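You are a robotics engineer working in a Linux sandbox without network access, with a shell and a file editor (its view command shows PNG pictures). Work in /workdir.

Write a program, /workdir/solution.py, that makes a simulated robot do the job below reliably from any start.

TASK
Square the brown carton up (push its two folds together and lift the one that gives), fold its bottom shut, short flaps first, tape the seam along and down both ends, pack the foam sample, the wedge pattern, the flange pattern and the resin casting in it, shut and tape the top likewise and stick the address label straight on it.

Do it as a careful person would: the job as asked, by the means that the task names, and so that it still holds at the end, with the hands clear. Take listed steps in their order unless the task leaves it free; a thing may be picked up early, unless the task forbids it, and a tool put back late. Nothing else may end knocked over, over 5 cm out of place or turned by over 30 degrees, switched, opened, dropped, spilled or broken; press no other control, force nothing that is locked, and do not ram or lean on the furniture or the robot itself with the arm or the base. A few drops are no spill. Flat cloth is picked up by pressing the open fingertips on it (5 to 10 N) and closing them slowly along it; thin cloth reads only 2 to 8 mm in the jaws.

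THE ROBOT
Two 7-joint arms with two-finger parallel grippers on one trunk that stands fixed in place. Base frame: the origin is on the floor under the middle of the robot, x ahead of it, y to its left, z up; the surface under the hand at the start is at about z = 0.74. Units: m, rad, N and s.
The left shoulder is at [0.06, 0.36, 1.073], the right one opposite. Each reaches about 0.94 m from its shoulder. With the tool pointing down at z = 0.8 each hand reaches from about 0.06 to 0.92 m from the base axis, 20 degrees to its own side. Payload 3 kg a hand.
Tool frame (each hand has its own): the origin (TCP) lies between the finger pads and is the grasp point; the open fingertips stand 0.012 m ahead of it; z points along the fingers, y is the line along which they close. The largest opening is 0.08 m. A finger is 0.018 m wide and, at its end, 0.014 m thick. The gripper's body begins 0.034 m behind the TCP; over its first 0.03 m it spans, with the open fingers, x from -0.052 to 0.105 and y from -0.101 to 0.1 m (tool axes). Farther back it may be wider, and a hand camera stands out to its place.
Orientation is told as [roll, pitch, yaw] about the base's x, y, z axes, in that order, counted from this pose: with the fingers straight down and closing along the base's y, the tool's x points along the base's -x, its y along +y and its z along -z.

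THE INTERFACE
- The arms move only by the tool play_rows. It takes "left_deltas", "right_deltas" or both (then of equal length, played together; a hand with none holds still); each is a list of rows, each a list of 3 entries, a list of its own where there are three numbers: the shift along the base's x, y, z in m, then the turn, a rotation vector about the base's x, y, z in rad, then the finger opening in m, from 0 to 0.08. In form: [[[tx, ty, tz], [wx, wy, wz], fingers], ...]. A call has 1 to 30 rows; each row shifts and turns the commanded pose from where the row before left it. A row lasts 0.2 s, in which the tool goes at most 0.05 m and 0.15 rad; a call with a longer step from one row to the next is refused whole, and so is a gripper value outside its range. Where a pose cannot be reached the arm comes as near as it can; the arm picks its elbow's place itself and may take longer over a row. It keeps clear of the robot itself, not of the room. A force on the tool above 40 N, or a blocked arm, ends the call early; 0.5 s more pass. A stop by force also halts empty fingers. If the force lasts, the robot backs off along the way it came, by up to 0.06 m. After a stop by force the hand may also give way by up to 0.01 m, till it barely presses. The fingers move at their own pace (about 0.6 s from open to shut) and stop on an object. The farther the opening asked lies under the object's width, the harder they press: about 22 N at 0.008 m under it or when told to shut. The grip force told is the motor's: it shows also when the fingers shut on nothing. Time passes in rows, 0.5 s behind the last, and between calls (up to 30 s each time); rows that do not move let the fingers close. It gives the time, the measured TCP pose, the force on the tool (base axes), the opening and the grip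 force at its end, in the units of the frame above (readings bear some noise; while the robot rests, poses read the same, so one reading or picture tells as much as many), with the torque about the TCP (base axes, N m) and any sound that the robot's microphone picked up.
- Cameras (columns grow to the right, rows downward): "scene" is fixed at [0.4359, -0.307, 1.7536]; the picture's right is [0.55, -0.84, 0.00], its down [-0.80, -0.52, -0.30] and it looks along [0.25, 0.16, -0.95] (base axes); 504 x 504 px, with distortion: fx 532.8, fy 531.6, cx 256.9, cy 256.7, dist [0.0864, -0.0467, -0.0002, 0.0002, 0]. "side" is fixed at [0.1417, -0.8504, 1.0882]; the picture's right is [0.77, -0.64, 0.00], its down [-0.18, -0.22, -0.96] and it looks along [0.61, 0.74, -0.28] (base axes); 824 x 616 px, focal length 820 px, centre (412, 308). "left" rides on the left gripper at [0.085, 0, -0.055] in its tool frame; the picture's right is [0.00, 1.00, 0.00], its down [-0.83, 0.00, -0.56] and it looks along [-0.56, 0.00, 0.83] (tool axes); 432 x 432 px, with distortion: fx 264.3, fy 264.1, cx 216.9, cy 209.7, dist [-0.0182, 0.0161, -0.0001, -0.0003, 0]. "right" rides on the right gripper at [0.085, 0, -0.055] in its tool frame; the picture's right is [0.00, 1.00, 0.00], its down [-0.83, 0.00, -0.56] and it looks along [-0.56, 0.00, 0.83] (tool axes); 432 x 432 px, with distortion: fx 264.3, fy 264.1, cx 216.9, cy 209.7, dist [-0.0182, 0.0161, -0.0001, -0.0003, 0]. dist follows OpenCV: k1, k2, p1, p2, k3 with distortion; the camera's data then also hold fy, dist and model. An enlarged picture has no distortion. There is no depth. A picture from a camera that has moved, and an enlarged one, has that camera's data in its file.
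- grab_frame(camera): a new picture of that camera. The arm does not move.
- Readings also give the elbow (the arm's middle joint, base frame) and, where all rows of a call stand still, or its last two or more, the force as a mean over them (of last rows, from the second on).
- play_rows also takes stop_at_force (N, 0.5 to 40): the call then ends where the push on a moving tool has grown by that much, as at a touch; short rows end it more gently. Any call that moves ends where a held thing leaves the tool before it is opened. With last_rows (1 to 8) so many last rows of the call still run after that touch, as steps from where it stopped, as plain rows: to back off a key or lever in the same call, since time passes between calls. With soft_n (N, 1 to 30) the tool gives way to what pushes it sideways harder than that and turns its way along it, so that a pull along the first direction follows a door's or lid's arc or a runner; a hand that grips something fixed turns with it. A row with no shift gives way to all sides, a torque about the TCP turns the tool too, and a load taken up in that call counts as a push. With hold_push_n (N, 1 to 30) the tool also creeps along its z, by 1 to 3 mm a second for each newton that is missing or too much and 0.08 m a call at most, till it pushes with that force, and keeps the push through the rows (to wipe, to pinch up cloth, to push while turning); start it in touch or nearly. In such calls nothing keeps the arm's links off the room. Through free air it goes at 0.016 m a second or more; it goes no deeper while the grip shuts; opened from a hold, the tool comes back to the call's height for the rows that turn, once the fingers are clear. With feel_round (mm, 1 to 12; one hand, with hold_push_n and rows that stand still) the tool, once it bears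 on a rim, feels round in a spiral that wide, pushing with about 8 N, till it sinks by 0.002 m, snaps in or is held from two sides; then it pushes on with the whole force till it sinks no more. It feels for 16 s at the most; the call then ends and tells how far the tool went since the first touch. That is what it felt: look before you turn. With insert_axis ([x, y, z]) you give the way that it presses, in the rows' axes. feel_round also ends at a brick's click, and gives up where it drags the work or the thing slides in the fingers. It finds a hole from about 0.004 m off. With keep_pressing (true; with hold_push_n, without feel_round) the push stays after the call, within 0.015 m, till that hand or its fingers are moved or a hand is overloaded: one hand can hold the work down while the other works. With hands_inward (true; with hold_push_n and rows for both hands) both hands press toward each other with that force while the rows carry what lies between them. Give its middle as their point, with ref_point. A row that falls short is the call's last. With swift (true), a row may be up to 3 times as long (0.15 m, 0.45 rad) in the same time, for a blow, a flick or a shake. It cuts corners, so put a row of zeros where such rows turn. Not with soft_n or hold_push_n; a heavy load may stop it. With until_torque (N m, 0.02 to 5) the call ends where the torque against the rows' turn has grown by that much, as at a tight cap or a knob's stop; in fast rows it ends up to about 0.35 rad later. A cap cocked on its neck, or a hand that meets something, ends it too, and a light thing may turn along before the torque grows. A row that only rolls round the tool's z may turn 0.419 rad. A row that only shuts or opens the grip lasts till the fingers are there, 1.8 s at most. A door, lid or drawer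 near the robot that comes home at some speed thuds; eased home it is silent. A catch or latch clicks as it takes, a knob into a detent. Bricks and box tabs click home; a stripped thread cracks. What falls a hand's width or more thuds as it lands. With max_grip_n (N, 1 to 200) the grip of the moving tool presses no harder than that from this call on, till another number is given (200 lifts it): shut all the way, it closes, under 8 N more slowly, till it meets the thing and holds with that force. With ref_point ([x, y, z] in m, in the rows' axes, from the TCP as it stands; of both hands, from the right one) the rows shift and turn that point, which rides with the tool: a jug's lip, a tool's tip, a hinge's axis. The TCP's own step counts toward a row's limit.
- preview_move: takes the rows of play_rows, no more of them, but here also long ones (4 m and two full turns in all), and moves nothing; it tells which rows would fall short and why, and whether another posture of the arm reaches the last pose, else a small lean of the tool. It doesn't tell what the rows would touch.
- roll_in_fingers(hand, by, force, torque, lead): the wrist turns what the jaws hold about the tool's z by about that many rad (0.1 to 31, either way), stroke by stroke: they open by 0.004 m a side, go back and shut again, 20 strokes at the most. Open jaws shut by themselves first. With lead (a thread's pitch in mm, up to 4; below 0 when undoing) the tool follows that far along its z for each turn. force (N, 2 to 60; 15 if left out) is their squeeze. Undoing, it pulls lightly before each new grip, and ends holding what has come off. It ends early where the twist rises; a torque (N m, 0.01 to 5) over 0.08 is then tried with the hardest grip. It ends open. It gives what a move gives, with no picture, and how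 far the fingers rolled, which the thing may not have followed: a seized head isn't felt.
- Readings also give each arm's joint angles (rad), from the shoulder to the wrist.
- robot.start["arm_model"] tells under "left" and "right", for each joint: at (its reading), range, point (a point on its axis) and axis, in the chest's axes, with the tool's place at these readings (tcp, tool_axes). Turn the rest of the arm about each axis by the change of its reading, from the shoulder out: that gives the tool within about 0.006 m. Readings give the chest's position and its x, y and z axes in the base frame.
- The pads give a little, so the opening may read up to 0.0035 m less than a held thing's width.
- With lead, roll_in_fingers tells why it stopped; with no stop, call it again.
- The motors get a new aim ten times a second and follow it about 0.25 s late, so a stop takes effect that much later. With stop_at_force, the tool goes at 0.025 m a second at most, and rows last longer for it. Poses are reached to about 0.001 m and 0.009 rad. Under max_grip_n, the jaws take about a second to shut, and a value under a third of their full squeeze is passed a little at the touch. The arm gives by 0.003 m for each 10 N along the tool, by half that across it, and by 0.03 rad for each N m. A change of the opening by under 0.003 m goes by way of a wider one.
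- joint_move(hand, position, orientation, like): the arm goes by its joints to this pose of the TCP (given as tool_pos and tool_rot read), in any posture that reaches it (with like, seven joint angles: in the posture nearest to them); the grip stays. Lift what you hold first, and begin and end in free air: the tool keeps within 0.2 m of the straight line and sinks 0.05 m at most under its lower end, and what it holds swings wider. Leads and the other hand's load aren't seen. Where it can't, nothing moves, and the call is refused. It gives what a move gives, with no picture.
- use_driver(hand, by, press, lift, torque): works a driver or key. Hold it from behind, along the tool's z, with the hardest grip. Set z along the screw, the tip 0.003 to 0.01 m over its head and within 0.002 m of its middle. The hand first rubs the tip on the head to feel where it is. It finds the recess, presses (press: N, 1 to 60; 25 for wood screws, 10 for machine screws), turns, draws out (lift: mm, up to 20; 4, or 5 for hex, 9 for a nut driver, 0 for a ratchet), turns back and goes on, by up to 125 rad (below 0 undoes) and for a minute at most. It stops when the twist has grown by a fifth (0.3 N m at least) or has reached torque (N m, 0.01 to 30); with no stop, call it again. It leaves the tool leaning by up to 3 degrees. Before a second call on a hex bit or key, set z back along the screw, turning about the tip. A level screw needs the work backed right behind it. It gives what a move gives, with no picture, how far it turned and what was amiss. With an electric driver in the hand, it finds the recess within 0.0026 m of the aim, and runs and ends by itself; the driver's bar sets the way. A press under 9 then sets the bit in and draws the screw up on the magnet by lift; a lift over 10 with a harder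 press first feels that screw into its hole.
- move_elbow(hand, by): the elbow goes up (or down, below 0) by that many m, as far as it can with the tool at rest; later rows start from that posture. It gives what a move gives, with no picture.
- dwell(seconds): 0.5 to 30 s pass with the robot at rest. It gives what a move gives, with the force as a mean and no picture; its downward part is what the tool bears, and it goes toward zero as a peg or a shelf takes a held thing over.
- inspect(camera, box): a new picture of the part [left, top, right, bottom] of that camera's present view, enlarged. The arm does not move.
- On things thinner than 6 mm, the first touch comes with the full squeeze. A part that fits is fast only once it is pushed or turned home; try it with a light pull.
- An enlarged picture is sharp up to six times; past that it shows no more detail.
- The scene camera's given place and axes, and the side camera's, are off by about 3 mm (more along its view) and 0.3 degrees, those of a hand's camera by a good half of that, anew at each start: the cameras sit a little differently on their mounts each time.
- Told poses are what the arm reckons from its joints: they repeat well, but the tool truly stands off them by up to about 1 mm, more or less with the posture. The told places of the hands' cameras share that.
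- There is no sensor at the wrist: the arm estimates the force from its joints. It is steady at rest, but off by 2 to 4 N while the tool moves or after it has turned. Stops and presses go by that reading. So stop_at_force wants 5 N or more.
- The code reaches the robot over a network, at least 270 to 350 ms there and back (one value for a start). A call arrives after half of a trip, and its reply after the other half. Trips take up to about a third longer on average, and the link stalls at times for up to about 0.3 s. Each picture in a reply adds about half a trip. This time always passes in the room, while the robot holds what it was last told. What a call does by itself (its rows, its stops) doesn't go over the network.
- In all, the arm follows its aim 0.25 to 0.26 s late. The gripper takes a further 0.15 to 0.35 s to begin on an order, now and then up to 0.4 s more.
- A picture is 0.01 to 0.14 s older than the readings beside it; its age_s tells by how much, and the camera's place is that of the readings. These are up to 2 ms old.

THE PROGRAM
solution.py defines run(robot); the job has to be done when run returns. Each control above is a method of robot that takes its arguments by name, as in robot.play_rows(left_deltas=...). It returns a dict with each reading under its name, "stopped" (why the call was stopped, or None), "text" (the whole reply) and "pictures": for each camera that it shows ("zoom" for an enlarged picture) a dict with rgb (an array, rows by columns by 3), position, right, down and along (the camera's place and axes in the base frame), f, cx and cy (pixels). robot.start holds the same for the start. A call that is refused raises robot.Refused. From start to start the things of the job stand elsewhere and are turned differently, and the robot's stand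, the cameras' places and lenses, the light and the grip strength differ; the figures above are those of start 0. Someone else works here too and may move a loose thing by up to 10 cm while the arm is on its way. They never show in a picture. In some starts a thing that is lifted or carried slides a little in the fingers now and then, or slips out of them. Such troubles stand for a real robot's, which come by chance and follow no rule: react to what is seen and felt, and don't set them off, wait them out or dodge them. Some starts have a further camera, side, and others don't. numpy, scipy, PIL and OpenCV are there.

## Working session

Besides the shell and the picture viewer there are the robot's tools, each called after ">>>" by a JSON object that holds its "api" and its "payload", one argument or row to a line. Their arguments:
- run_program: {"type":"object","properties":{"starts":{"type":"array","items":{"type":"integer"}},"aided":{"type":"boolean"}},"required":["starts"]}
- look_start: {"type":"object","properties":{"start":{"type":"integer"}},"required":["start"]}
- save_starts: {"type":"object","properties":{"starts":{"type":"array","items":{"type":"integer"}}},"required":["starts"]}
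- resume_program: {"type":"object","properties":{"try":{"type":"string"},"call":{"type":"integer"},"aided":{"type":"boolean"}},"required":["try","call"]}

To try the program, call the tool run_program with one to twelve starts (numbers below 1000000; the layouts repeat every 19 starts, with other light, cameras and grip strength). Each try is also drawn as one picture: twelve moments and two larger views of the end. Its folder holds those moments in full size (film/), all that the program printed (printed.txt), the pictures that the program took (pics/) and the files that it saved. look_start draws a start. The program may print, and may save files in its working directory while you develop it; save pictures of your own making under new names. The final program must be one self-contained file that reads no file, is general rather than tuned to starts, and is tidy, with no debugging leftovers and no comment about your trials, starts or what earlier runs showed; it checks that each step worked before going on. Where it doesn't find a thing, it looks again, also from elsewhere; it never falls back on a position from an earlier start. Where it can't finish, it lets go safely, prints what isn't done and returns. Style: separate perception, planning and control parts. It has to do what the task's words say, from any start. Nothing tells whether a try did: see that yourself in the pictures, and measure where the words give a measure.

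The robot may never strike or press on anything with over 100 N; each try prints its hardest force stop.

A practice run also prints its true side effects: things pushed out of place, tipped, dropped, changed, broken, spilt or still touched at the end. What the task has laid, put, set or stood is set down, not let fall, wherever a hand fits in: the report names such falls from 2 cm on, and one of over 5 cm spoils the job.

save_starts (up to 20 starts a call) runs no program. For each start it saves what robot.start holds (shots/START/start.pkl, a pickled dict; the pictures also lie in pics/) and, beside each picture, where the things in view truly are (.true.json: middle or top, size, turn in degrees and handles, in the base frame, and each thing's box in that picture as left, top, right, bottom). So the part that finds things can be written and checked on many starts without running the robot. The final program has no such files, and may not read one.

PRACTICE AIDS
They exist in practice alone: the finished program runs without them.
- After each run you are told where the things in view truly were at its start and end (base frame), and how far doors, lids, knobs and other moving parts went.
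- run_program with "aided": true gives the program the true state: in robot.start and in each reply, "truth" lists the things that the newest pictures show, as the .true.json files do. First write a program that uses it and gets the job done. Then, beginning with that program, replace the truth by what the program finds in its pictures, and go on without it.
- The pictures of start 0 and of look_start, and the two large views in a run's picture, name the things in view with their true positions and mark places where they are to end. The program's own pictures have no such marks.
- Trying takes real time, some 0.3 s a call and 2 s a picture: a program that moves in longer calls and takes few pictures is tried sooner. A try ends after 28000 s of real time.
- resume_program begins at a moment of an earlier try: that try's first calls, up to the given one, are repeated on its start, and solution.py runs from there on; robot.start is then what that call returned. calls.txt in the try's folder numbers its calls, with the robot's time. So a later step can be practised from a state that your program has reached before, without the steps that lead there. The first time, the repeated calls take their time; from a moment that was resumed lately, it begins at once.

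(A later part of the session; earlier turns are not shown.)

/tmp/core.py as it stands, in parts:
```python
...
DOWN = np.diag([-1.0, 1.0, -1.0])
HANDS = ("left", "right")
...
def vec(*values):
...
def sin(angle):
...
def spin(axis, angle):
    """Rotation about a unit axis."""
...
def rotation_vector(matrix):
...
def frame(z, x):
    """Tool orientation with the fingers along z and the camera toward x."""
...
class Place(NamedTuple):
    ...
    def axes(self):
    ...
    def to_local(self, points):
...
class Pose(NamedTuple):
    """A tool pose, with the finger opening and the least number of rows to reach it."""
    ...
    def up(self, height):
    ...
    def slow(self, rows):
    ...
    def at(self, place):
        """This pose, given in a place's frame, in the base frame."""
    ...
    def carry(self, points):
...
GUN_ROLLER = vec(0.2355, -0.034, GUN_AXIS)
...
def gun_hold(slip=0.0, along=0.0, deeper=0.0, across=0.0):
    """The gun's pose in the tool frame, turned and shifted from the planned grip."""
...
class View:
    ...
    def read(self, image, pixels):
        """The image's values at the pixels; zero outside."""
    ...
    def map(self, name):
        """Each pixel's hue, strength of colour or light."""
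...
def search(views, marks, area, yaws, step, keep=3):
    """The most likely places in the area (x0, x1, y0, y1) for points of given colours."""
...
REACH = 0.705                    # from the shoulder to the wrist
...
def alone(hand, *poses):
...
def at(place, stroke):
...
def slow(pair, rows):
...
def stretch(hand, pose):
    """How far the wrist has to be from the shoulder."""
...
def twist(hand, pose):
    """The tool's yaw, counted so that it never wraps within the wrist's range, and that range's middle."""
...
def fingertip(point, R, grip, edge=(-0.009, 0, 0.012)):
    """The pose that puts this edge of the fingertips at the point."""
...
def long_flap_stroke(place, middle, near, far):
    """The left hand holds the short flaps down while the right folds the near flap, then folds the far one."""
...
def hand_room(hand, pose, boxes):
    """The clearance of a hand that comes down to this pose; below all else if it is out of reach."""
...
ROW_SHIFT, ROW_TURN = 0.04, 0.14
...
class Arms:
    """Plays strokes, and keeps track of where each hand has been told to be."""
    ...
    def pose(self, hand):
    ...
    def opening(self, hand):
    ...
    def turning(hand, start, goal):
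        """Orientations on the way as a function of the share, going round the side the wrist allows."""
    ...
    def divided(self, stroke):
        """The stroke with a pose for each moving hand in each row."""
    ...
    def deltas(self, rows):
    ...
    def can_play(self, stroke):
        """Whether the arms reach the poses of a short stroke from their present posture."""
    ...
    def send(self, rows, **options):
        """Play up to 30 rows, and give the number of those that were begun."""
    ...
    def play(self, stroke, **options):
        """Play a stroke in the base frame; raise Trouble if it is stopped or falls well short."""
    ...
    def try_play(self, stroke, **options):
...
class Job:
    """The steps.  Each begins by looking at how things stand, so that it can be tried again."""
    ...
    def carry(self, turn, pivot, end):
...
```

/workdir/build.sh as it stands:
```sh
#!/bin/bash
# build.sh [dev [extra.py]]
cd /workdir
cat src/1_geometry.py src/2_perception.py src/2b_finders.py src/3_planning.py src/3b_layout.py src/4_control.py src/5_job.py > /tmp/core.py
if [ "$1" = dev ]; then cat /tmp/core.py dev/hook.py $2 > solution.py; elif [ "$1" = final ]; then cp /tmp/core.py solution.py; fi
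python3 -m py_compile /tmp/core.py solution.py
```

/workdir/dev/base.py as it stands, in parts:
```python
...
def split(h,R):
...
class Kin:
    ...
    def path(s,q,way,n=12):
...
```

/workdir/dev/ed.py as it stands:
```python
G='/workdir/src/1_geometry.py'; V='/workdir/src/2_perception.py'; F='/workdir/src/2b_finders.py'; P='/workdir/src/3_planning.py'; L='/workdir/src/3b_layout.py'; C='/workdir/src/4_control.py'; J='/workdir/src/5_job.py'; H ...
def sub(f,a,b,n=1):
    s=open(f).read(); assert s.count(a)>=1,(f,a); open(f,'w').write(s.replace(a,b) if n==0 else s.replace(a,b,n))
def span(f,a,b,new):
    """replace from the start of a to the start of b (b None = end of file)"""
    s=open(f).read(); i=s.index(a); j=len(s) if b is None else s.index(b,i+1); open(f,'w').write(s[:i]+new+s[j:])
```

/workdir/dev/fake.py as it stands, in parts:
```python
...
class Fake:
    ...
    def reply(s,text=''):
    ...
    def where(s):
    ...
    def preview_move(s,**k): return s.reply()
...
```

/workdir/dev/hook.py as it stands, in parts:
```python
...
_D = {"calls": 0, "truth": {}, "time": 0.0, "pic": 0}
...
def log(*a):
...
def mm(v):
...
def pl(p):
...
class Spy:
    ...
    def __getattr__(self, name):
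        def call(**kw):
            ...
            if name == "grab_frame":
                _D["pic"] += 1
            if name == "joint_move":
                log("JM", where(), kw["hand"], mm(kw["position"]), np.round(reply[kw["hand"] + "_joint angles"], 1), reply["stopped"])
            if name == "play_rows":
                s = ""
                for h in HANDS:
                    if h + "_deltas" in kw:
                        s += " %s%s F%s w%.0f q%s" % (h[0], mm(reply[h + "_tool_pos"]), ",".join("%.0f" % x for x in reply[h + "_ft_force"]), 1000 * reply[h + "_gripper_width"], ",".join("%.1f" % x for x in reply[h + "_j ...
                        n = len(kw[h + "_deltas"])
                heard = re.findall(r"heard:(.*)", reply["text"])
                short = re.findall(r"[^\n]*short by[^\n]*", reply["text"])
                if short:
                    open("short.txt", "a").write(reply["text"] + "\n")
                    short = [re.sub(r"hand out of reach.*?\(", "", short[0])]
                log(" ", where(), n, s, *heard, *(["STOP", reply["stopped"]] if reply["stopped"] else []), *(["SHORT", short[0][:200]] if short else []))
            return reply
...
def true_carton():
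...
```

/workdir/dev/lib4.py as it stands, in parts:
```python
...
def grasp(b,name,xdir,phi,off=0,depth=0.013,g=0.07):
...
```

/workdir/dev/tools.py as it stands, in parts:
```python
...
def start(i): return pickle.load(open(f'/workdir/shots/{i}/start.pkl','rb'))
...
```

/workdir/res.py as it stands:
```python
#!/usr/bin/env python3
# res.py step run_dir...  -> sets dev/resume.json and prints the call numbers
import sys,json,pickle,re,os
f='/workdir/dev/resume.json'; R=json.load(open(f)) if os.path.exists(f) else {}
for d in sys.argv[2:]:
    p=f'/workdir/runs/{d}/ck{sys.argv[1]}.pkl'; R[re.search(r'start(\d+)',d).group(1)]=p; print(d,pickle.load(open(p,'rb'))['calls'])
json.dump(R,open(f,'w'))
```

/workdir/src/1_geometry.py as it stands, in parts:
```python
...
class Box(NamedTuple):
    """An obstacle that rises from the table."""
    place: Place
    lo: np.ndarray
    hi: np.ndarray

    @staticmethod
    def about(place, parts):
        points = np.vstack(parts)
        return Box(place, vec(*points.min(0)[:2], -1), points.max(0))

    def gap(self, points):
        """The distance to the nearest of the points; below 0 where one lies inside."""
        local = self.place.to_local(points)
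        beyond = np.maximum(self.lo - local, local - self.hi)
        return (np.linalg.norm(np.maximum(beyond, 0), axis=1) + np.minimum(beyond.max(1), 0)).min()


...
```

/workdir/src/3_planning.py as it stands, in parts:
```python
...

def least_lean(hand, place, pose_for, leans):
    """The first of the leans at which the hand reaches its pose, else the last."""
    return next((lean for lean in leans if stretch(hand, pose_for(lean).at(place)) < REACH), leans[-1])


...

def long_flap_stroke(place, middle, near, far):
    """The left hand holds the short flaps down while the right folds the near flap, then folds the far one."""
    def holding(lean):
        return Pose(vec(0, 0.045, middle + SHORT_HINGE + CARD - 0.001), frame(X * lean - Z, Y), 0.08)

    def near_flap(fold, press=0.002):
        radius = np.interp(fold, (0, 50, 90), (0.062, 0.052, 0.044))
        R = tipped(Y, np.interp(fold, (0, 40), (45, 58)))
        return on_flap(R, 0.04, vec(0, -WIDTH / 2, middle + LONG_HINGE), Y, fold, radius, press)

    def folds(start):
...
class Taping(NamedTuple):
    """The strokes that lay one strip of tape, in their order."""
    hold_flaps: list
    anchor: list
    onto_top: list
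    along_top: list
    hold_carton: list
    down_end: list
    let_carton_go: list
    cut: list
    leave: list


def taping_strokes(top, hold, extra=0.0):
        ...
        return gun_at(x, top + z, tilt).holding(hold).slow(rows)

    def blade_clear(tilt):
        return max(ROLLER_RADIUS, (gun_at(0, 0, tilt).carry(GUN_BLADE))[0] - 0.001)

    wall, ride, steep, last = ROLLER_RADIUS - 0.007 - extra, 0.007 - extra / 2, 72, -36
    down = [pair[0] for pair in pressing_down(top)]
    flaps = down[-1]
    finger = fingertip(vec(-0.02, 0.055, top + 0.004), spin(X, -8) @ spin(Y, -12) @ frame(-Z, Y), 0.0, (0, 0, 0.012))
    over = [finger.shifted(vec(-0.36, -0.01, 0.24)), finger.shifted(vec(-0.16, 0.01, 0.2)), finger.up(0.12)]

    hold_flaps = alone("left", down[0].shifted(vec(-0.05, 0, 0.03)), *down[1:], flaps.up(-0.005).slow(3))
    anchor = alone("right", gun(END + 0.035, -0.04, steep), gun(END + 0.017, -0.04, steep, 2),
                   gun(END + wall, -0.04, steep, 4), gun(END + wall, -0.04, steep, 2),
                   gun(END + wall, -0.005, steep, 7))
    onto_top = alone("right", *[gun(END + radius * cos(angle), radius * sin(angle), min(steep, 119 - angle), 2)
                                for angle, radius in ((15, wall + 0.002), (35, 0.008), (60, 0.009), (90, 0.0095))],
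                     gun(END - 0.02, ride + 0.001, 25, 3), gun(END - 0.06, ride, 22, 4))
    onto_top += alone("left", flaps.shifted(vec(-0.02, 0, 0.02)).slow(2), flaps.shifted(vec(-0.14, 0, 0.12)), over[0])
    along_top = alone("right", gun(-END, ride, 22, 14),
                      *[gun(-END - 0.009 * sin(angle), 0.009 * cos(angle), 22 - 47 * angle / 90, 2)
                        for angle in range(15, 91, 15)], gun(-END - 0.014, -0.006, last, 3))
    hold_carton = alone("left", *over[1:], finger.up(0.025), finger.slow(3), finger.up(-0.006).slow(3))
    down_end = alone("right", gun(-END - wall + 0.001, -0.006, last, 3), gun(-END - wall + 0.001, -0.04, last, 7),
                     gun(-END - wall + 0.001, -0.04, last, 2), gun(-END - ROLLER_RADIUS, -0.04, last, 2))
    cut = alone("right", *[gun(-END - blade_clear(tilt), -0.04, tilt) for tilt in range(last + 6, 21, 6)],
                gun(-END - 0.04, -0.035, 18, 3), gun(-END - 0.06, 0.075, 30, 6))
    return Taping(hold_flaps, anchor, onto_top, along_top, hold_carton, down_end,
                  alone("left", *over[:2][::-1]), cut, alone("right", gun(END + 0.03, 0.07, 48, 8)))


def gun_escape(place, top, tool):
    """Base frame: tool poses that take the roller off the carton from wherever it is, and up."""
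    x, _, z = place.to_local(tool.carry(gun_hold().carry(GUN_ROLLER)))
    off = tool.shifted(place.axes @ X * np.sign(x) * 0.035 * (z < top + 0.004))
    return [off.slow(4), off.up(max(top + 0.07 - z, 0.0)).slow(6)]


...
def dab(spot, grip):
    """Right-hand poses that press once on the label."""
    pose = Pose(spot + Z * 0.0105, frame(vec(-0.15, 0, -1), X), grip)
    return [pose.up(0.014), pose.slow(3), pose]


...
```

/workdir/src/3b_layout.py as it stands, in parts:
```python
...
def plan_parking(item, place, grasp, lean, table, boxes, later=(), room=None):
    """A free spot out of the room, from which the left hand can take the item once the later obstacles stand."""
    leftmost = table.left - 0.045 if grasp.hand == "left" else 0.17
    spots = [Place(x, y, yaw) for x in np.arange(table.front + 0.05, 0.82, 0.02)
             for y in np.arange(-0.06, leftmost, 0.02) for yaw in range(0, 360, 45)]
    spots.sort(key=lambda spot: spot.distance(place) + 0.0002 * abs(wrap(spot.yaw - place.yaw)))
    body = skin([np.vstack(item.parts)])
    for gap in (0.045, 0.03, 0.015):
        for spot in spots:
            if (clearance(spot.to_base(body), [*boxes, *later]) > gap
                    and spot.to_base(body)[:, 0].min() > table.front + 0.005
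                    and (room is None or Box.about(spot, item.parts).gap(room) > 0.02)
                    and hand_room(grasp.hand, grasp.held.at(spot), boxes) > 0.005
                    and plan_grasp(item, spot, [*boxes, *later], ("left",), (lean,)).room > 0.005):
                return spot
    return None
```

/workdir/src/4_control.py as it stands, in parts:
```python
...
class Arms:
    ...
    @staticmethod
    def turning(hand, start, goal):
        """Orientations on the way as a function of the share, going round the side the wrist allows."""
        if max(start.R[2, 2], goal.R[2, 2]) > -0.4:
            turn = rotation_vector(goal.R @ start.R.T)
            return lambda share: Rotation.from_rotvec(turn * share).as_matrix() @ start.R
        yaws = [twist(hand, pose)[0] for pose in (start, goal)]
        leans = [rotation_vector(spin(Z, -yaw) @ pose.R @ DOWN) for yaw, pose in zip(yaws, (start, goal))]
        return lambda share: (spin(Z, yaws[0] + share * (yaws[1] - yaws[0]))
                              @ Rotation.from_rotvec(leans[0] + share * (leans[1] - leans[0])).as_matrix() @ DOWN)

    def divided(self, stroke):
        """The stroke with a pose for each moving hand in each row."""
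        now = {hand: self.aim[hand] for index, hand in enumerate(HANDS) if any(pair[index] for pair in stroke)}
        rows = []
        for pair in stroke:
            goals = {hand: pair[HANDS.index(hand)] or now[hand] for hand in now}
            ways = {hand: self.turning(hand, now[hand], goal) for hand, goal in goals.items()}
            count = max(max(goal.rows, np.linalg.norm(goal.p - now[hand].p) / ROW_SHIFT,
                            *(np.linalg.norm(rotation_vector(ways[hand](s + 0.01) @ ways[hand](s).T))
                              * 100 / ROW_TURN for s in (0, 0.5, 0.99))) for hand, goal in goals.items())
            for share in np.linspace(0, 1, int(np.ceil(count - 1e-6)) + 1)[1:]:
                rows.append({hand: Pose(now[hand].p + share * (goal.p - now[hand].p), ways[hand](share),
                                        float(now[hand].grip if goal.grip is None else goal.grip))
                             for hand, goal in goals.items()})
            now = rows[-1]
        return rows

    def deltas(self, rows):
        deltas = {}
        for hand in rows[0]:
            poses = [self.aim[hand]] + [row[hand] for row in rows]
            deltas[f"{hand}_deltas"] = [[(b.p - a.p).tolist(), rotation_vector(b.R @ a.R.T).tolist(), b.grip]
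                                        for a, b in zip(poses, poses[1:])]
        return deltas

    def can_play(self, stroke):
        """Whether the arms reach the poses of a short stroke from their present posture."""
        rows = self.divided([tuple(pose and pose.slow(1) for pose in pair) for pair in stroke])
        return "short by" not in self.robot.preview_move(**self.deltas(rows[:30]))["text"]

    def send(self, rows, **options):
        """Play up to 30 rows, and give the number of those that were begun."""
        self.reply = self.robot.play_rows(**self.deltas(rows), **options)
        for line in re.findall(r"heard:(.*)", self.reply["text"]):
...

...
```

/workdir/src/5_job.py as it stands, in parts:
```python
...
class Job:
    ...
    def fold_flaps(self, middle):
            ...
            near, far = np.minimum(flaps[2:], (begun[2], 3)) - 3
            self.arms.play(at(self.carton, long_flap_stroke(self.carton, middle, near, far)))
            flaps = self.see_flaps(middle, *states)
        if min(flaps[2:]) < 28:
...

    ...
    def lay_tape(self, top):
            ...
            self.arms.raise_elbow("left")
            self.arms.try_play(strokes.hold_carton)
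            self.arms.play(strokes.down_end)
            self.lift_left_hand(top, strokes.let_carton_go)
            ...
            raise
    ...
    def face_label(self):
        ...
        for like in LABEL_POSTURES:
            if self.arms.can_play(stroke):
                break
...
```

```bash
cd /workdir && cat > dev/tapestat.py <<'E'
import sys,glob,re,os
for d in sorted(sum([glob.glob(f'/workdir/runs/{p}_*') for p in sys.argv[1:]],[])):
    L=open(d+'/log.txt').read().splitlines(); cur=None; see=None
    for l in L:
        if ' SEE ' in l and 'FAIL' not in l: see=l
        if 'GUN_SEEN' in l: cur={'see':see,'rows':[],'short':0,'slip':last}
        if 'HANDLE_SEEN' in l:
            last=' '.join(l.split()[3:5])
            if cur is not None: cur['after']=last+' at'+l.split('handle at')[-1].split()[0] if 'handle at' in l else last
        if cur is not None:
            if 'SHORT' in l: cur['short']+=1
            m=re.search(r'lay_tape (\d+) .*r(\d+,-?\d+,\d+) F(\S+) w(\d+) q(\S+)',l)
            if m: cur['rows'].append((int(m[1]),m[3],m[4],l.count('rip'),m[5]))
            if 'TAPE_COVER' in l:
                p0=cur['see'].split()[4]; p1=see.split()[4]; h=re.search(r' h(\d+)',see)
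                dn=[r for r in cur['rows'] if r[0]==14]; al=[r for r in cur['rows'] if r[0]==29]
                print(os.path.basename(d)[4:],h and h[1],p0,'>',p1,'w',' '.join(r[2] for r in cur['rows']),'al',al and al[0][1],'dn',dn and dn[0][1],dn and dn[0][4][:4],'sh',cur['short'],cur['slip'],'>',cur.get('after'),re.search(r'\[[^\]]*\] cpu',l)[0][:-4]); cur=None
E
python3 dev/tapestat.py 052 055 | sed 's/start//' | cut -c1-200
```

```text
19 129 580,-118,-107.4 > 580,-118,-106.4 w 22 22 22 22 22 22 al 1,3,-7 dn -0,1,-7 0.6, sh 0 1.6 6,2 > 0.4 7,1 at62,-0,1 [1.   0.04 0.04]
19 50 586,-127,-108.4 > 585,-129,-106.6 w 22 22 22 22 22 22 al 2,2,-5 dn 1,1,-6 -1.8 sh 0 0.8 6,2 > -0.6 6,1 at62,-0,-1 [1.   0.04 0.04]
20 129 561,-130,-107.0 > 560,-131,-106.1 w 22 22 22 22 22 22 al -1,-0,-2 dn 0,-4,-0 0.7, sh 0 1.4 2,0 > 0.4 3,2 at58,-1,-0 [1.   0.04 0.04]
20 50 568,-122,-107.1 > 567,-125,-106.9 w 22 22 22 22 22 22 al -2,-3,-4 dn -4,-0,-5 0.5, sh 0 0.0 3,0 > -0.9 3,2 at58,-1,-1 [1.   0.04 0.04]
21 129 564,-137,-106.4 > 562,-138,-105.4 w 22 22 22 22 22 22 al -4,6,-3 dn -6,6,-3 0.5, sh 0 0.3 -0,-2 > 0.0 0,-0 at58,-1,-2 [1.   0.04 0.04]
21 50 564,-139,-106.9 > 561,-146,-107.2 w 22 22 22 22 22 22 al -4,4,-2 dn -5,4,-3 0.5, sh 1 0.5 1,-2 > 0.7 1,-0 at59,-0,1 [1.   0.   0.04]
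21 50 561,-146,-107.2 > 560,-151,-108.2 w 22 22 22 22 22 22 al -4,2,-2 dn -5,4,-2 0.5, sh 2 0.6 0,-2 > 0.3 1,-1 at59,-1,-0 [1.   0.   0.04]
21 50 565,-136,-107.0 > 565,-138,-106.6 w 22 22 22 22 22 22 al -5,4,-2 dn -5,5,-2 0.6, sh 0 0.9 -0,-2 > 0.2 1,-0 at59,-1,-1 [1.   0.04 0.04]
22 129 575,-124,-106.8 > 574,-128,-105.7 w 22 22 22 22 22 22 al 0,1,-6 dn -1,-2,-6 0.8, sh 0 0.2 1,-1 > 0.3 1,-1 at57,1,0 [1.   0.04 0.04]
22 50 587,-121,-107.5 > 586,-123,-106.7 w 22 22 22 22 22 22 al -1,-1,-6 dn -2,0,-5 0.7, sh 0 0.9 0,-1 > 0.1 2,-0 at57,1,-0 [1.   0.04 0.04]
24 129 566,-118,-106.1 > 566,-119,-105.8 w 22 22 22 22 22 22 al 2,3,-4 dn 1,3,-4 0.5, sh 0 0.6 1,0 > 0.1 1,1 at61,-1,-0 [1.   0.04 0.04]
26 129 580,-121,-107.7 > 577,-124,-106.9 w 22 22 22 22 22 22 al 3,4,-8 dn 2,3,-7 0.9, sh 0 0.8 4,1 > 0.4 4,1 at60,-1,0 [1.   0.04 0.04]
26 50 588,-121,-107.2 > 588,-123,-106.5 w 22 22 22 22 22 22 al 4,4,-6 dn 4,4,-6 0.7, sh 0 0.4 3,1 > -0.2 4,2 at59,-0,-1 [1.   0.04 0.04]
27 129 601,-117,-108.2 > 600,-119,-106.6 w 22 22 22 22 22 22 al 6,1,-6 dn 6,1,-5 0.7, sh 0 0.9 1,1 > 1.0 2,1 at60,0,0 [1.   0.04 0.04]
27 50 612,-120,-106.5 > 611,-121,-105.6 w 22 22 22 22 22 22 al 5,2,-8 dn 4,2,-8 0.7, sh 0 0.7 3,-0 > 0.5 4,2 at60,-0,1 [1.   0.04 0.04]
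28 129 565,-120,-108.8 > 563,-124,-108.0 w 22 22 22 22 22 22 al 2,-5,-1 dn 2,-4,-1 0.6, sh 0 1.1 3,-1 > 0.5 4,-2 at60,-1,1 [1.   0.04 0.04]
29 129 609,-125,-108.0 > 608,-126,-107.4 w 22 22 22 22 22 22 al -1,1,-3 dn -3,0,-3 0.8, sh 0 1.5 5,1 > 0.3 6,2 at60,-0,0 [1.   0.04 0.04]
30 129 575,-123,-106.4 > 574,-130,-104.6 w 22 22 22 22 22 22 22 al 3,6,-5 dn 2,4,-5 0.7, sh 0 0.8 1,1 > 0.1 2,-0 at59,0,0 [1.   0.04 0.04]
30 50 587,-129,-106.6 > 586,-133,-105.8 w 22 22 22 22 22 22 al 1,4,-4 dn 1,4,-5 -1.8 sh 0 0.6 2,0 > 0.2 2,-1 at59,1,-0 [1.   0.04 0.04]
31 129 577,-130,-108.2 > 574,-130,-107.2 w 22 22 22 22 22 22 al -0,1,2 dn -0,0,2 0.8, sh 0 -0.2 -1,-2 > -0.9 0,-2 at62,-1,-0 [1.   0.04 0.04]
31 50 581,-121,-106.6 > 582,-121,-106.3 w 22 22 22 22 22 22 al 2,0,1 dn 2,1,2 -1.7 sh 0 0.1 -1,-1 > -0.9 0,-1 at62,1,-0 [1.   0.04 0.04]
32 129 562,-121,-106.5 > 561,-126,-106.3 w 22 22 22 22 22 22 al -1,-0,-5 dn -2,-0,-5 0.9, sh 0 -0.2 1,1 > None true at48,-72,106 [1.   0.04 0.04]
32 50 566,-120,-107.9 > 563,-125,-106.7 w 22 22 22 22 22 22 al -0,0,-5 dn -1,0,-5 0.6, sh 0 -0.3 0,1 > None [1.   0.04 0.04]
40 129 565,-140,-105.5 > 563,-151,-105.7 w 22 24 24 22 22 22 al -1,3,-6 dn -1,2,-9 0.4, sh 0 -0.0 2,-3 > 0.2 2,-4 at55,-0,1 [1.   0.   0.04]
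40 129 566,-136,-106.4 > 562,-148,-106.0 w 22 24 24 22 22 22 al -4,1,-9 dn -2,1,-8 0.5, sh 0 0.6 1,-2 > -0.3 1,-3 at53,0,-1 [1.    0.024 0.04 ]
40 129 565,-135,-106.7 > 562,-148,-106.2 w 22 24 24 22 22 22 al -2,-0,-8 dn -4,-1,-8 0.5, sh 0 -0.1 2,-3 > -0.7 2,-4 at53,-0,-1 [1.   0.04 0.04]
40 50 571,-142,-106.4 > 570,-141,-105.7 w 22 25 25 23 27 22 al -3,3,-1 dn -5,-1,-1 -1.7 sh 0 0.2 1,-3 > 0.1 2,-4 at47,0,0 [1.   0.   0.04]
40 50 570,-141,-105.6 > 569,-151,-104.8 w 22 25 25 22 22 22 al -0,2,-7 dn -2,2,-9 0.4, sh 0 -0.0 0,-3 > 0.5 1,-4 at53,-0,0 [1.   0.04 0.04]
41 129 578,-129,-107.5 > 578,-131,-106.7 w 22 22 22 22 22 22 al -1,-2,-5 dn -0,0,-5 0.8, sh 0 0.6 3,-2 > -0.4 3,-1 at60,0,-1 [1.   0.04 0.04]
41 50 591,-125,-107.0 > 592,-129,-105.4 w 22 22 22 22 22 22 al -3,1,-6 dn -2,2,-6 0.5, sh 0 0.6 2,-2 > None [1.   0.04 0.04]
42 129 578,-128,-106.0 > 574,-142,-105.0 w 22 22 26 26 22 22 22 al 2,-0,-1 dn 4,-4,-4 0.8, sh 0 -1.0 2,-1 > -1.5 2,-3 at54,-0,-1 [1.   0.04 0.04]
42 50 579,-120,-107.3 > 577,-127,-106.7 w 22 24 24 23 23 22 al -0,-1,-3 dn 1,-1,-1 0.5, sh 0 -0.5 2,-1 > -2.3 3,-2 at54,-0,-0 [1.   0.04 0.02]
43 129 580,-127,-107.5 > 581,-131,-106.4 w 22 22 22 22 22 22 al -4,1,-6 dn -3,1,-5 0.5, sh 0 0.7 4,-1 > 0.3 5,1 at58,0,0 [1.   0.04 0.04]
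43 50 589,-127,-107.9 > 589,-146,-103.1 w 22 22 22 22 23 22 al -4,0,-7 dn -6,-5,-1 0.6, sh 0 0.8 4,-0 > 2.7 6,1 at55,-0,3 [1.   0.04 0.04]
44 129 565,-143,-105.7 > 563,-146,-103.9 w 22 22 22 22 22 22 al -1,2,-6 dn -2,2,-7 0.4, sh 0 -0.5 1,-1 > 0.2 1,-2 at58,-1,-1 [1.   0.04 0.04]
44 50 574,-138,-106.5 > 574,-140,-105.7 w 22 22 22 22 22 22 al -1,1,-8 dn -1,4,-8 -1.7 sh 0 0.3 1,-1 > 0.2 1,-2 at59,-1,-1 [1.   0.04 0.04]
47 129 566,-117,-106.3 > 567,-120,-105.0 w 22 22 22 22 22 22 al -1,-1,2 dn -1,-0,-1 0.5, sh 0 0.2 3,-0 > 0.3 2,-1 at58,1,-1 [1.   0.04 0.04]
47 50 574,-124,-106.8 > 576,-127,-105.6 w 22 22 22 22 22 22 al -1,4,-1 dn -5,1,1 0.5, sh 0 -0.2 3,-0 > -0.1 2,-1 at59,-0,-2 [1.   0.04 0.02]
47 50 567,-121,-107.5 > 568,-124,-106.8 w 22 22 22 22 22 22 al 0,1,-2 dn -0,-1,-1 0.5, sh 0 -0.2 3,-0 > None [1.   0.04 0.04]
48 129 613,-124,-107.5 > 614,-124,-107.1 w 22 22 22 22 22 22 22 22 22 22 22 al [] dn [] [] sh 8 -0.1 4,-1 > -1.0 3,-0 at58,-1,-3 [0.3  0.   0.04]
48 129 614,-124,-107.1 > 615,-124,-107.1 w 22 22 22 22 al [] dn [] [] sh 2 0.0 4,-1 > -1.1 5,0 at59,0,-1 [0.3  0.   0.04]
48 129 615,-124,-107.1 > 615,-124,-107.0 w 22 22 22 22 22 22 22 22 22 22 22 al [] dn [] [] sh 8 0.4 4,0 > -0.2 6,-0 at59,-1,0 [0.3  0.   0.04]
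48 129 615,-124,-107.0 > 615,-124,-107.0 w 22 22 22 22 22 22 22 22 22 22 22 al [] dn [] [] sh 8 0.2 5,-0 > 0.0 5,-1 at59,-2,0 [0.3  0.   0.04]
48 129 615,-124,-107.0 > 615,-124,-106.9 w 22 22 22 22 al [] dn [] [] sh 2 -0.4 4,-1 > -0.8 5,-0 at58,-0,-2 [0.3  0.   0.04]
52 129 602,-120,-107.5 > 601,-125,-108.0 w 22 22 22 22 22 22 22 22 22 22 22 al 1,-1,-5 dn 2,-2,-5 0.8, sh 9 0.8 1,-2 > -0.4 1,-0 at60,1,-1 [1.   0.   0.04]
52 129 601,-125,-108.0 > 597,-124,-107.7 w 22 22 22 22 al [] dn [] [] sh 1 0.4 2,-1 > -0.0 2,-1 at60,-0,-0 [1.   0.   0.04]
52 129 597,-124,-107.7 > 597,-124,-107.6 w 22 22 22 22 al [] dn [] [] sh 1 0.2 1,-1 > -0.9 2,-1 at58,-0,-1 [1.   0.   0.04]
52 129 597,-124,-107.6 > 599,-124,-107.7 w 22 22 22 22 al [] dn [] [] sh 1 0.2 2,-1 > -0.4 2,1 at59,1,-1 [1.   0.   0.04]
52 129 599,-124,-107.7 > 599,-126,-106.1 w 22 22 22 22 22 22 22 22 22 22 al 3,-4,-3 dn 2,-3,-3 1.0, sh 8 -0.0 1,-1 > -0.5 2,-0 at59,0,-1 [1.   0.04 0.04]
52 50 611,-122,-107.3 > 611,-124,-105.5 w 22 22 22 22 22 22 al 2,-6,-4 dn 3,-5,-5 0.8, sh 0 0.0 2,-1 > -0.6 2,-0 at58,1,-1 [1.   0.04 0.04]
53 129 579,-121,-106.4 > 579,-123,-105.0 w 22 22 22 22 22 22 al -2,-1,-3 dn -3,-0,-2 0.5, sh 0 0.4 2,-0 > -0.1 3,-0 at58,-0,-1 [1.   0.04 0.04]
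53 50 587,-119,-107.4 > 587,-120,-105.3 w 22 22 22 22 22 22 al 2,-1,-1 dn 3,-1,-2 -1.8 sh 0 0.6 3,0 > -0.3 5,-0 at57,1,0 [1.   0.04 0.04]
54 129 607,-121,-107.5 > 607,-120,-107.3 w 22 22 22 22 22 22 22 22 22 22 22 al [] dn [] [] sh 8 0.6 3,0 > -0.2 5,-0 at61,0,0 [0.2  0.   0.04]
54 129 607,-120,-107.3 > 607,-120,-107.3 w 22 22 22 22 al [] dn [] [] sh 1 0.6 2,0 > -0.0 4,0 at60,0,-0 [0.3  0.   0.04]
54 129 607,-120,-107.3 > 607,-120,-107.2 w 22 22 22 22 al [] dn [] [] sh 1 -0.1 3,-0 > -0.7 4,-0 at60,-0,-1 [0.3  0.   0.04]
54 129 607,-120,-107.2 > 607,-120,-107.1 w 22 22 22 22 al [] dn [] [] sh 1 0.9 2,1 > 0.3 3,1 at59,1,-0 [0.3  0.   0.04]
54 129 607,-120,-107.1 > 608,-119,-106.9 w 22 22 22 22 22 22 22 22 22 22 22 al [] dn [] [] sh 8 0.4 3,0 > -0.2 5,0 at58,-0,0 [0.3  0.   0.04]
55 129 567,-135,-106.3 > 566,-137,-104.5 w 22 22 22 22 22 22 al -2,5,-2 dn -3,2,-1 0.4, sh 0 0.7 0,-1 > -0.7 2,-2 at61,-1,-1 [1.    0.036 0.04 ]
55 50 573,-143,-105.7 > 575,-147,-104.3 w 22 22 22 22 22 22 al -4,2,-1 dn -2,0,-3 0.5, sh 0 0.2 2,-0 > -0.7 2,-2 at59,-0,-1 [1.   0.04 0.04]
56 129 580,-116,-105.7 > 579,-119,-103.6 w 22 22 22 22 22 22 al -1,-2,-4 dn 0,-1,-5 0.6, sh 0 0.5 2,-1 > -0.2 3,-1 at57,1,-0 [1.   0.04 0.04]
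56 50 587,-120,-105.4 > 586,-125,-104.1 w 22 25 25 22 22 22 al -1,-1,-6 dn -0,-2,-5 -1.8 sh 0 0.2 2,-1 > -1.0 2,-1 at54,-0,-2 [1.   0.04 0.04]
```

```bash
cd /workdir && grep -h "short by" runs/053*/log.txt runs/053*/printed.txt runs/054*/log.txt 2>/dev/null | head -4 | cut -c1-500; grep -h "PREVIEW" runs/05[25]*/log.txt | grep -v "every row" | head -4; cat /tmp/x.py; sed -n '/STEP 1 /,/STEP 2/p' runs/055_start41/log.txt | grep -v "SHORT" | cut -c1-170 | head -40
```

```text
[256 687] PREVIEW left hand would fall short: row 6, 7 (row 6: joint 6 at its end (1 is at the shoulder); short by 0.003 m and 0.0 rad; another posture of the arm reaches the last pose)
[313 871] PREVIEW left hand would fall short: row 5, 6, 7 (row 5: joint 6 at its end (1 is at the shoulder); short by 0.019 m and 0.0 rad; another posture of the arm reaches the last pose)
SUBST = False
[6 6] STEP 1 make room for the carton
[6 6] PLAN_DRAG 605,-240,-92.0 cpu0.1
[6 6] PLAN_PARKING 512,140,225.0 cpu0.0
[7 15]   make_room/park/pick 10  l487,84,838 F-0,2,-3 w60 q0.4,0.3,0.2,2.4,-0.1,0.5,-0.4
[8 15] FIND_ITEM resin 489,85,-58.3 d0.1,-1.3,-0.3 1.0 cpu0.0
[9 19]   make_room/park/pick 11  l490,85,774 F-0,0,-4 w35 q0.4,0.5,0.1,2.3,-0.2,0.3,-0.3
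[10 21]   make_room/park/pick 5  l490,85,883 F-0,0,-3 w35 q0.3,0.2,0.2,2.4,-0.1,0.6,-0.4
[11 25]   make_room/park/put_down 15  l513,139,798 F-3,0,-5 w35 q0.2,0.4,0.2,2.4,-0.2,0.4,-1.7
[12 27]   make_room/park/put_down/feel 1  l513,140,774 F0,0,3 w35 q0.2,0.5,0.2,2.3,-0.3,0.3,-1.7
[13 30]   make_room/park/put_down 8  l513,140,883 F3,-1,1 w60 q0.1,0.2,0.3,2.4,-0.1,0.6,-1.8
[13 30] PLAN_PARKING 692,200,45.0 cpu0.7
[14 37]   make_room/park/pick 8  l589,-14,836 F1,-0,-1 w57 q0.3,0.7,0.4,1.8,-0.4,0.7,-2.2
[15 37] FIND_ITEM flange 590,-14,3.5 d-0.0,-1.6,-62.5 1.0 cpu0.0
[16 42]   make_room/park/pick 11  l591,-13,772 F3,1,3 w32 q0.3,0.8,0.3,1.8,-0.4,0.6,-2.2
[17 44]   make_room/park/pick 5  l590,-13,880 F3,-1,-1 w32 q0.2,0.6,0.4,1.8,-0.3,0.8,-2.3
[18 47]   make_room/park/put_down 11  l692,200,794 F3,-2,-1 w32 q0.1,0.7,0.2,1.8,-0.2,0.6,-2.0
[19 49]   make_room/park/put_down/feel 1  l692,201,772 F-1,1,1 w32 q0.1,0.8,0.2,1.8,-0.2,0.6,-2.0 STOP stopped in row 1 (left hand): the force on the tool changed by as m
[20 52]   make_room/park/put_down 8  l691,200,880 F-2,0,2 w57 q0.0,0.6,0.2,1.8,-0.2,0.8,-2.0
[20 52] PLAN_PARKING 812,200,270.0 cpu0.6
[21 56]   make_room/park/pick 10  l740,-71,831 F-1,-1,1 w59 q0.5,1.1,0.3,0.9,-0.6,1.0,-2.5
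[22 56] FIND_ITEM foam 760,-73,-10.6 d-0.9,-1.2,0.4 0.93 cpu0.0
[23 61]   make_room/park/pick 11  l738,-69,765 F0,1,4 w48 q0.5,1.3,0.2,0.8,-0.6,1.0,-2.4
[24 62]   make_room/park/pick 5  l738,-68,874 F-1,1,1 w47 q0.5,1.1,0.3,1.0,-0.6,1.1,-2.5
[25 65] TROUBLE a pose is out of reach
[28 68]   let_go/back_off 4  l747,-18,905 F-1,-1,-1 w47 q0.6,1.2,-0.0,0.5,-0.2,1.5,-1.9
[33 76]   let_go/put_down 11  l738,-70,791 F-0,-0,2 w47 q0.7,1.2,-0.2,0.9,-0.2,0.9,-2.6
[34 79]   let_go/put_down/feel 1  l738,-70,766 F-2,1,0 w47 q0.7,1.3,-0.2,0.9,-0.2,0.9,-2.6 STOP stopped in row 1 (left hand): the force on the tool changed by as much as 
[35 81]   let_go/put_down 8  l738,-69,875 F-1,-0,-1 w59 q0.7,1.0,-0.1,1.0,-0.2,1.0,-2.6
[35 81] PLAN_DRAG 605,-240,-92.0 cpu0.1
[35 81] PLAN_PARKING 812,200,270.0 cpu0.6
[36 84]   make_room/park/pick 3  l739,-69,831 F-1,0,-3 w59 q0.7,1.1,-0.1,1.0,-0.2,1.0,-2.6
[37 84] FIND_ITEM foam 761,-74,-11.1 d-0.9,-1.5,0.9 0.81 cpu0.0
[38 89]   make_room/park/pick 11  l739,-69,765 F0,-0,1 w48 q0.7,1.3,-0.1,0.8,-0.2,0.9,-2.6
[39 90]   make_room/park/pick 5  l739,-70,874 F0,3,-3 w48 q0.7,1.0,-0.1,1.0,-0.2,1.0,-2.6
[48 102] TROUBLE a pose is out of reach
[51 105]   let_go/back_off 4  l746,-5,906 F-1,2,-3 w47 q0.6,1.2,-0.3,0.5,0.0,1.5,-1.8
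[55 112]   let_go/put_down 13  l740,-70,790 F-1,-1,1 w47 q0.7,1.2,-0.1,0.9,-0.2,1.0,-2.6
[56 114]   let_go/put_down/feel 1  l740,-70,766 F-0,3,-2 w47 q0.7,1.3,-0.1,0.8,-0.2,0.9,-2.6
[57 118]   let_go/put_down 8  l740,-70,876 F-2,1,-3 w59 q0.7,1.1,-0.2,1.0,-0.2,1.0,-2.6
[57 118] PLAN_DRAG 605,-240,-92.0 cpu0.1
```

```bash
cd /workdir && cat > /tmp/e.py <<'E'
exec(open('/workdir/dev/ed.py').read())
# turning moves to planning
s=open(C).read(); i=s.index('    @staticmethod\n    def turning'); j=s.index('    def divided')
open(C,'w').write((s[:i]+s[j:]).replace('self.turning(','turning('))
sub(P,'''def least_lean(''','''def turning(hand, start, goal):
    """Orientations on the way as a function of the share, going round the side the wrist allows."""
    if max(start.R[2, 2], goal.R[2, 2]) > -0.4:
        turn = rotation_vector(goal.R @ start.R.T)
        return lambda share: Rotation.from_rotvec(turn * share).as_matrix() @ start.R
    yaws = [twist(hand, pose)[0] for pose in (start, goal)]
    leans = [rotation_vector(spin(Z, -yaw) @ pose.R @ DOWN) for yaw, pose in zip(yaws, (start, goal))]
    return lambda share: (spin(Z, yaws[0] + share * (yaws[1] - yaws[0]))
                          @ Rotation.from_rotvec(leans[0] + share * (leans[1] - leans[0])).as_matrix() @ DOWN)


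def reachable_between(hand, start, goal):
    way = turning(hand, start, goal)
    return all(stretch(hand, Pose(start.p + share * (goal.p - start.p), way(share))) < REACH + 0.002
               for share in (0.15, 0.3, 0.5, 0.7, 0.85))


def least_lean(''')
sub(L,'''                    and hand_room(grasp.hand, grasp.held.at(spot), boxes) > 0.005
''','''                    and hand_room(grasp.hand, grasp.held.at(spot), boxes) > 0.005
                    and reachable_between(grasp.hand, grasp.pose.at(place).up(0.15), grasp.held.at(spot).up(0.15))
''')
# previews
span(C,'    def divided(self','    def deltas(self','''    def divided(self, stroke, finely=True):
        """The stroke with a pose for each moving hand in each row."""
        now = {hand: self.aim[hand] for index, hand in enumerate(HANDS) if any(pair[index] for pair in stroke)}
        rows = []
        for pair in stroke:
            goals = {hand: pair[HANDS.index(hand)] or now[hand] for hand in now}
            ways = {hand: turning(hand, now[hand], goal) for hand, goal in goals.items()}
            count = max(max(goal.rows, np.linalg.norm(goal.p - now[hand].p) / ROW_SHIFT,
                            *(np.linalg.norm(rotation_vector(ways[hand](s + 0.01) @ ways[hand](s).T))
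                              * 100 / ROW_TURN for s in (0, 0.5, 0.99))) for hand, goal in goals.items())
            for share in np.linspace(0, 1, int(np.ceil(count - 1e-6)) + 1)[1:] if finely else (1,):
                rows.append({hand: Pose(now[hand].p + share * (goal.p - now[hand].p), ways[hand](share),
                                        float(now[hand].grip if goal.grip is None else goal.grip))
                             for hand, goal in goals.items()})
            now = rows[-1]
        return rows

''')
span(C,'    def can_play(self','    def send(self','''    def misses(self, stroke):
        """How many of the stroke's first 30 poses the arms would not reach from their present posture."""
        text = self.robot.preview_move(**self.deltas(self.divided(stroke[:30], finely=False)))["text"]
        return text.count("short by") + sum(rows.count(",") for rows in re.findall(r"fall short: ([^(]*)", text))

    def easiest(self, strokes):
        """The first of the strokes that is within reach, or else the one that is most nearly so."""
        misses = []
        for stroke in strokes:
            misses.append(self.misses(stroke))
            if not misses[-1]:
                break
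        return strokes[np.argmin(misses)]

''')
sub(J,'if self.arms.can_play(stroke):','if not self.arms.misses(stroke):')
sub(P,'''def long_flap_stroke(place, middle, near, far):
    """The left hand holds the short flaps down while the right folds the near flap, then folds the far one."""
''','''def long_flap_stroke(place, middle, near, far, steep_until=-90):
    """The left hand holds the short flaps down while the right folds the near flap, then folds the far one.

    Up to a given fold the right hand comes more from above, which keeps its wrist off the trunk.
    """
''')
sub(P,'np.interp(fold, (0, 40), (45, 58))','np.interp(fold, (steep_until, steep_until + 30), (45, 58))')
sub(J,'''            self.arms.play(at(self.carton, long_flap_stroke(self.carton, middle, near, far)))
''','''            self.arms.play(self.arms.easiest([at(self.carton, long_flap_stroke(self.carton, middle, near, far, fold))
                                              for fold in (-90, -35, -20, -5, 10)]))
''')
span(P,'''    finger = fingertip(vec(-0.02, 0.055''','''    hold_flaps = alone''','''    over = [Pose(vec(x, y, top + z), frame(-Z, Y), 0.0) for x, y, z in ((-0.38, 0.04, 0.252), (-0.18, 0.06, 0.212))]

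''')
sub(P,'''    hold_carton = alone("left", *over[1:], finger.up(0.025), finger.slow(3), finger.up(-0.006).slow(3))
''','')
sub(P,'''    hold_carton: list
''','''    come_back: list
''')
sub(P,'''along_top, hold_carton, down_end,
                  alone("left", *over[:2][::-1]), cut,''','''along_top, alone("left", over[1]), down_end,
                  alone("left", *over[::-1]), cut,''')
sub(P,'''def gun_escape(''','''def holding_strokes(top):
    """Ways for the left fingers to press on the top, so that the roller can't push the carton away."""
    strokes = []
    for aside, back in ((0, 0), (12, 0), (12, 8), (18, 12), (0, -10), (12, -8)):
        corner = 0.014 * sin(aside) + 0.009 * abs(sin(back))
        finger = fingertip(vec(-0.02, 0.053, top + corner), spin(X, -back) @ spin(Y, -aside) @ frame(-Z, Y), 0.0, (0, 0, 0.012))
        strokes.append(alone("left", finger.up(0.12), finger.up(0.025), finger.slow(3), finger.up(-0.006).slow(3)))
    return strokes


def gun_escape(''')
sub(J,'''            self.arms.try_play(strokes.hold_carton)
''','''            self.arms.try_play(self.arms.easiest([strokes.come_back + at(place, stroke) for stroke in holding_strokes(top)]))
''')
sub(P,'''    pose = Pose(spot + Z * 0.0105, frame(vec(-0.15, 0, -1), X), grip)
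    return [pose.up(0.014), pose.slow(3), pose]''','''    pose = Pose(spot + Z * 0.011, frame(vec(-0.15, 0, -1), X), grip)
    return [pose.up(0.014), pose.up(0.007), pose.slow(4), pose]''')
sub(H,'F%s w%.0f q%s" % (h[0], mm(reply[h + "_tool_pos"]), ",".join("%.0f" % x for x in reply[h + "_ft_force"]), 1000 * reply[h + "_gripper_width"],','F%s w%.0f q%s g%.0f" % (h[0], mm(reply[h + "_tool_pos"]), ",".join("%.0f" % x for x in reply[h + "_ft_force"]), 1000 * reply[h + "_gripper_width"],')
sub(H,'for x in reply[h + "_joint angles"]))','for x in reply[h + "_joint angles"]), reply[h + "_grip_force"])')
E
python3 /tmp/e.py && cat > /tmp/x.py <<'E'
SUBST = False
STOP_AT = 6
ATTEMPTS = 1
_play0 = Arms.play
def _splay(self, stroke, **o):
    w = where()
    if not w.endswith("lay_tape") or not any(p[1] for p in stroke) or not _D.get("armed"):
        return _play0(self, stroke, **o)
    rows = self.divided(stroke); sounds = []
    for k in range(0, len(rows), 4):
        _play0(self, [tuple(map(row.get, HANDS)) for row in rows[k:k + 4]], **o); sounds += self.sounds
        if "right" in rows[0]:
            t = _D["truth"].get("red tape gun"); tool = self.pose("right"); tc = true_carton()
            aim = self.aim["right"]; pl0 = _D["job"].carton
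            log("XX", pl(tc and tc[0]), "roller", mm(pl0.to_local(aim.carry(gun_hold().carry(GUN_ROLLER)))), "lag", mm(pl0.axes.T @ (tool.p - aim.p)), "rot %.1f" % np.degrees((pl0.axes.T @ rotation_vector(tool.R @ aim.R.T))[1]),
                "h", mm(tool.R.T @ (vec(*t["handles"][0]) - tool.p)), "c", mm(tool.R.T @ (vec(*t["centre"]) - tool.p)), "w%.1f" % (1000 * self.opening("right")), "F", np.round(pl0.axes.T @ self.reply["right_ft_force"]), "M", np.round(pl0.axes.T @ self.reply["right_moment"], 1), self.reply["right_grip_force"], *self.sounds)
            if k % 8 == 0:
                self.robot.grab_frame(camera="scene")
    self.sounds = sounds
Arms.play = _splay
_fc = Job.follow_carton
def _f(self, *a):
    _D["armed"] = True; _D["job"] = self; return _fc(self, *a)
Job.follow_carton = _f
E
./build.sh dev /tmp/x.py && ./res.py 5 055_start40
```

```text
055_start40 76
```

>>> {"api": "resume_program", "payload": {
  "try": "055_start40",
  "call": 76,
  "aided": true
}}

```text
start 40: the program ran to its end; ended at 312 s after 35 calls; force stops 0; side effects: none; picture: runs/056_start40/film.png
truly, at the start (base frame, m): brown carton middle [0.575, -0.267, 0.742], turned -74.0 degrees; foam sample middle [0.578, -0.088, 0.755], turned 130.0 degrees; brown carton inside top [0.534, -0.279, 0.823], turned -74.0 degrees; wedge pattern middle [0.528, 0.148, 0.753], turned -8.0 degrees; flange pattern middle [0.616, 0.056, 0.755], turned 151.0 degrees; resin casting middle [0.466, -0.011, 0.757], turned 108.0 degrees; address label middle [0.729, -0.019, 0.815], turned -61.0 degrees; label feeder middle [0.751, -0.006, 0.777], turned -61.0 degrees; brown carton back bottom flap middle [0.532, -0.445, 0.751], turned to 0.0 degrees (shut 90.0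, open 0.0); brown carton front bottom flap middle [0.489, -0.291, 0.742], turned to 0.0 degrees (shut 90.0, open 0.0); brown carton left bottom flap middle [0.485, -0.261, 0.748], turned to 0.0 degrees (shut 90.0, open 0.0); brown carton back wall middle [0.618, -0.421, 0.751], turned to 178.0 degrees (shut 90.0, open 0.0); brown carton left wall middle [0.566, -0.238, 0.748], turned to 2.0 degrees (shut 90.0, open 0.0); brown carton right bottom flap middle [0.544, -0.473, 0.745], turned to -0.0 degrees (shut 90.0, open 0.0); brown carton right wall middle [0.626, -0.45, 0.745], turned to 2.0 degrees (shut 90.0, open 0.0); brown carton left top flap middle [0.648, -0.215, 0.748], turned to 0.0 degrees (shut 90.0, open 0.0)
truly, at the end (base frame, m): brown carton middle [0.481, -0.126, 0.869], turned -105.0 degrees; foam sample middle [0.659, 0.221, 0.755], turned 180.0 degrees; brown carton inside top [0.56, -0.147, 0.911], turned -105.0 degrees; wedge pattern middle [0.528, 0.148, 0.753], turned -8.0 degrees; flange pattern middle [0.657, 0.121, 0.755], turned -121.0 degrees; resin casting middle [0.458, 0.241, 0.757], turned 45.0 degrees; address label middle [0.729, -0.019, 0.815], turned -61.0 degrees; brown carton right bottom flap middle [0.541, -0.216, 0.913], turned to 90.0 degrees (shut 90.0, open 0.0); brown carton left bottom flap middle [0.578, -0.079, 0.913], turned to 90.0 degrees (shut 90.0, open 0.0); brown carton front bottom flap middle [0.52, -0.136, 0.917], turned to 90.3 degrees (shut 90.0, open 0.0); brown carton right wall middle [0.53, -0.255, 0.869], turned to 89.7 degrees (shut 90.0, open 0.0); brown carton left wall middle [0.589, -0.039, 0.869], turned to 89.7 degrees (shut 90.0, open 0.0); brown carton back bottom flap middle [0.599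, -0.158, 0.917], turned to 90.3 degrees (shut 90.0, open 0.0); brown carton back wall middle [0.638, -0.169, 0.869], turned to 90.3 degrees (shut 90.0, open 0.0); brown carton right top flap middle [0.53, -0.255, 0.784], turned to -0.0 degrees (shut 90.0, open 0.0); brown carton left top flap middle [0.589, -0.039, 0.784], turned to 0.0 degrees (shut 90.0, open 0.0)
truly, parts that move: brown carton back bottom flap turns from 90 (shut) to 0 (open) degrees: 0 at the start, -0.4 to 90.3 on the way, 90.3 at the end; brown carton front bottom flap turns from 90 (shut) to 0 (open) degrees: 0 at the start, 0 to 90.3 on the way, 90.3 at the end; brown carton left bottom flap turns from 90 (shut) to 0 (open) degrees: 0 at the start, 0 to 114.4 on the way, 90 at the end; brown carton back wall turns from 90 (shut) to 0 (open) degrees: 178 at the start, 89.8 to 178 on the way, 90.3 at the end; brown carton left wall turns from 90 (shut) to 0 (open) degrees: 2 at the start, 2 to 90.2 on the way, 89.7 at the end; brown carton right bottom flap turns from 90 (shut) to 0 (open) degrees: -0 at the start, -0 to 118.2 on the way, 90 at the end; brown carton right wall turns from 90 (shut) to 0 (open) degrees: 2 at the start, 2 to 90.2 on the way, 89.7 at the end; brown carton left top flap turns from 90 (shut) to 0 (open) degrees: 0 at the start, 0 to 0 on the way, 0 at the end
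All done.
```

```bash
cd /workdir && cut -c1-210 runs/056_start40/log.txt | grep "XX\|PREV\|COVER\|GUN_SEEN\|HANDLE\|SEE \|CRASH" | head -60; grep -c . runs/056_start40/log.txt
```

```text
[79 214] SEE tape/taped/see_shut_carton 565,-140,-105.4 stage 1 [] score 0.91 d-0.2,-3.1,0.6 h129 a89 [87. 87. 42. 40.] cpu0.1
[79 214] TAPE_COVER [0. 0. 0.] cpu0.0
[85 226] HANDLE_SEEN -1.1 2,-5 true slip -0.1 handle at 55,-1,-0 cpu0.0
[89 237] HANDLE_SEEN -0.1 1,-3 true slip 0.2 handle at 54,-0,-1 cpu0.0
[90 237] GUN_SEEN [ 0.633  0.002 -0.    -0.001] cpu0.0
[97 265] PREVIEW every row is in reach
[104 295] HANDLE_SEEN 1.1 1,-4 true slip -0.9 handle at 53,0,1 cpu0.0
[111 310] SEE tape/taped/see_shut_carton 561,-151,-105.1 stage 0 [] score 0.97 d0.6,-3.4,-0.1 h129 a90 [90. 90. 90. 90.] cpu0.1
[111 310] TAPE_COVER [1.   0.04 0.04] cpu0.0
38
```

```bash
cd /workdir && sed -i 's/if not w.endswith("lay_tape") or/if "lay_tape" not in w or/' /tmp/x.py && ./build.sh dev /tmp/x.py
```

```text
(no output)
```

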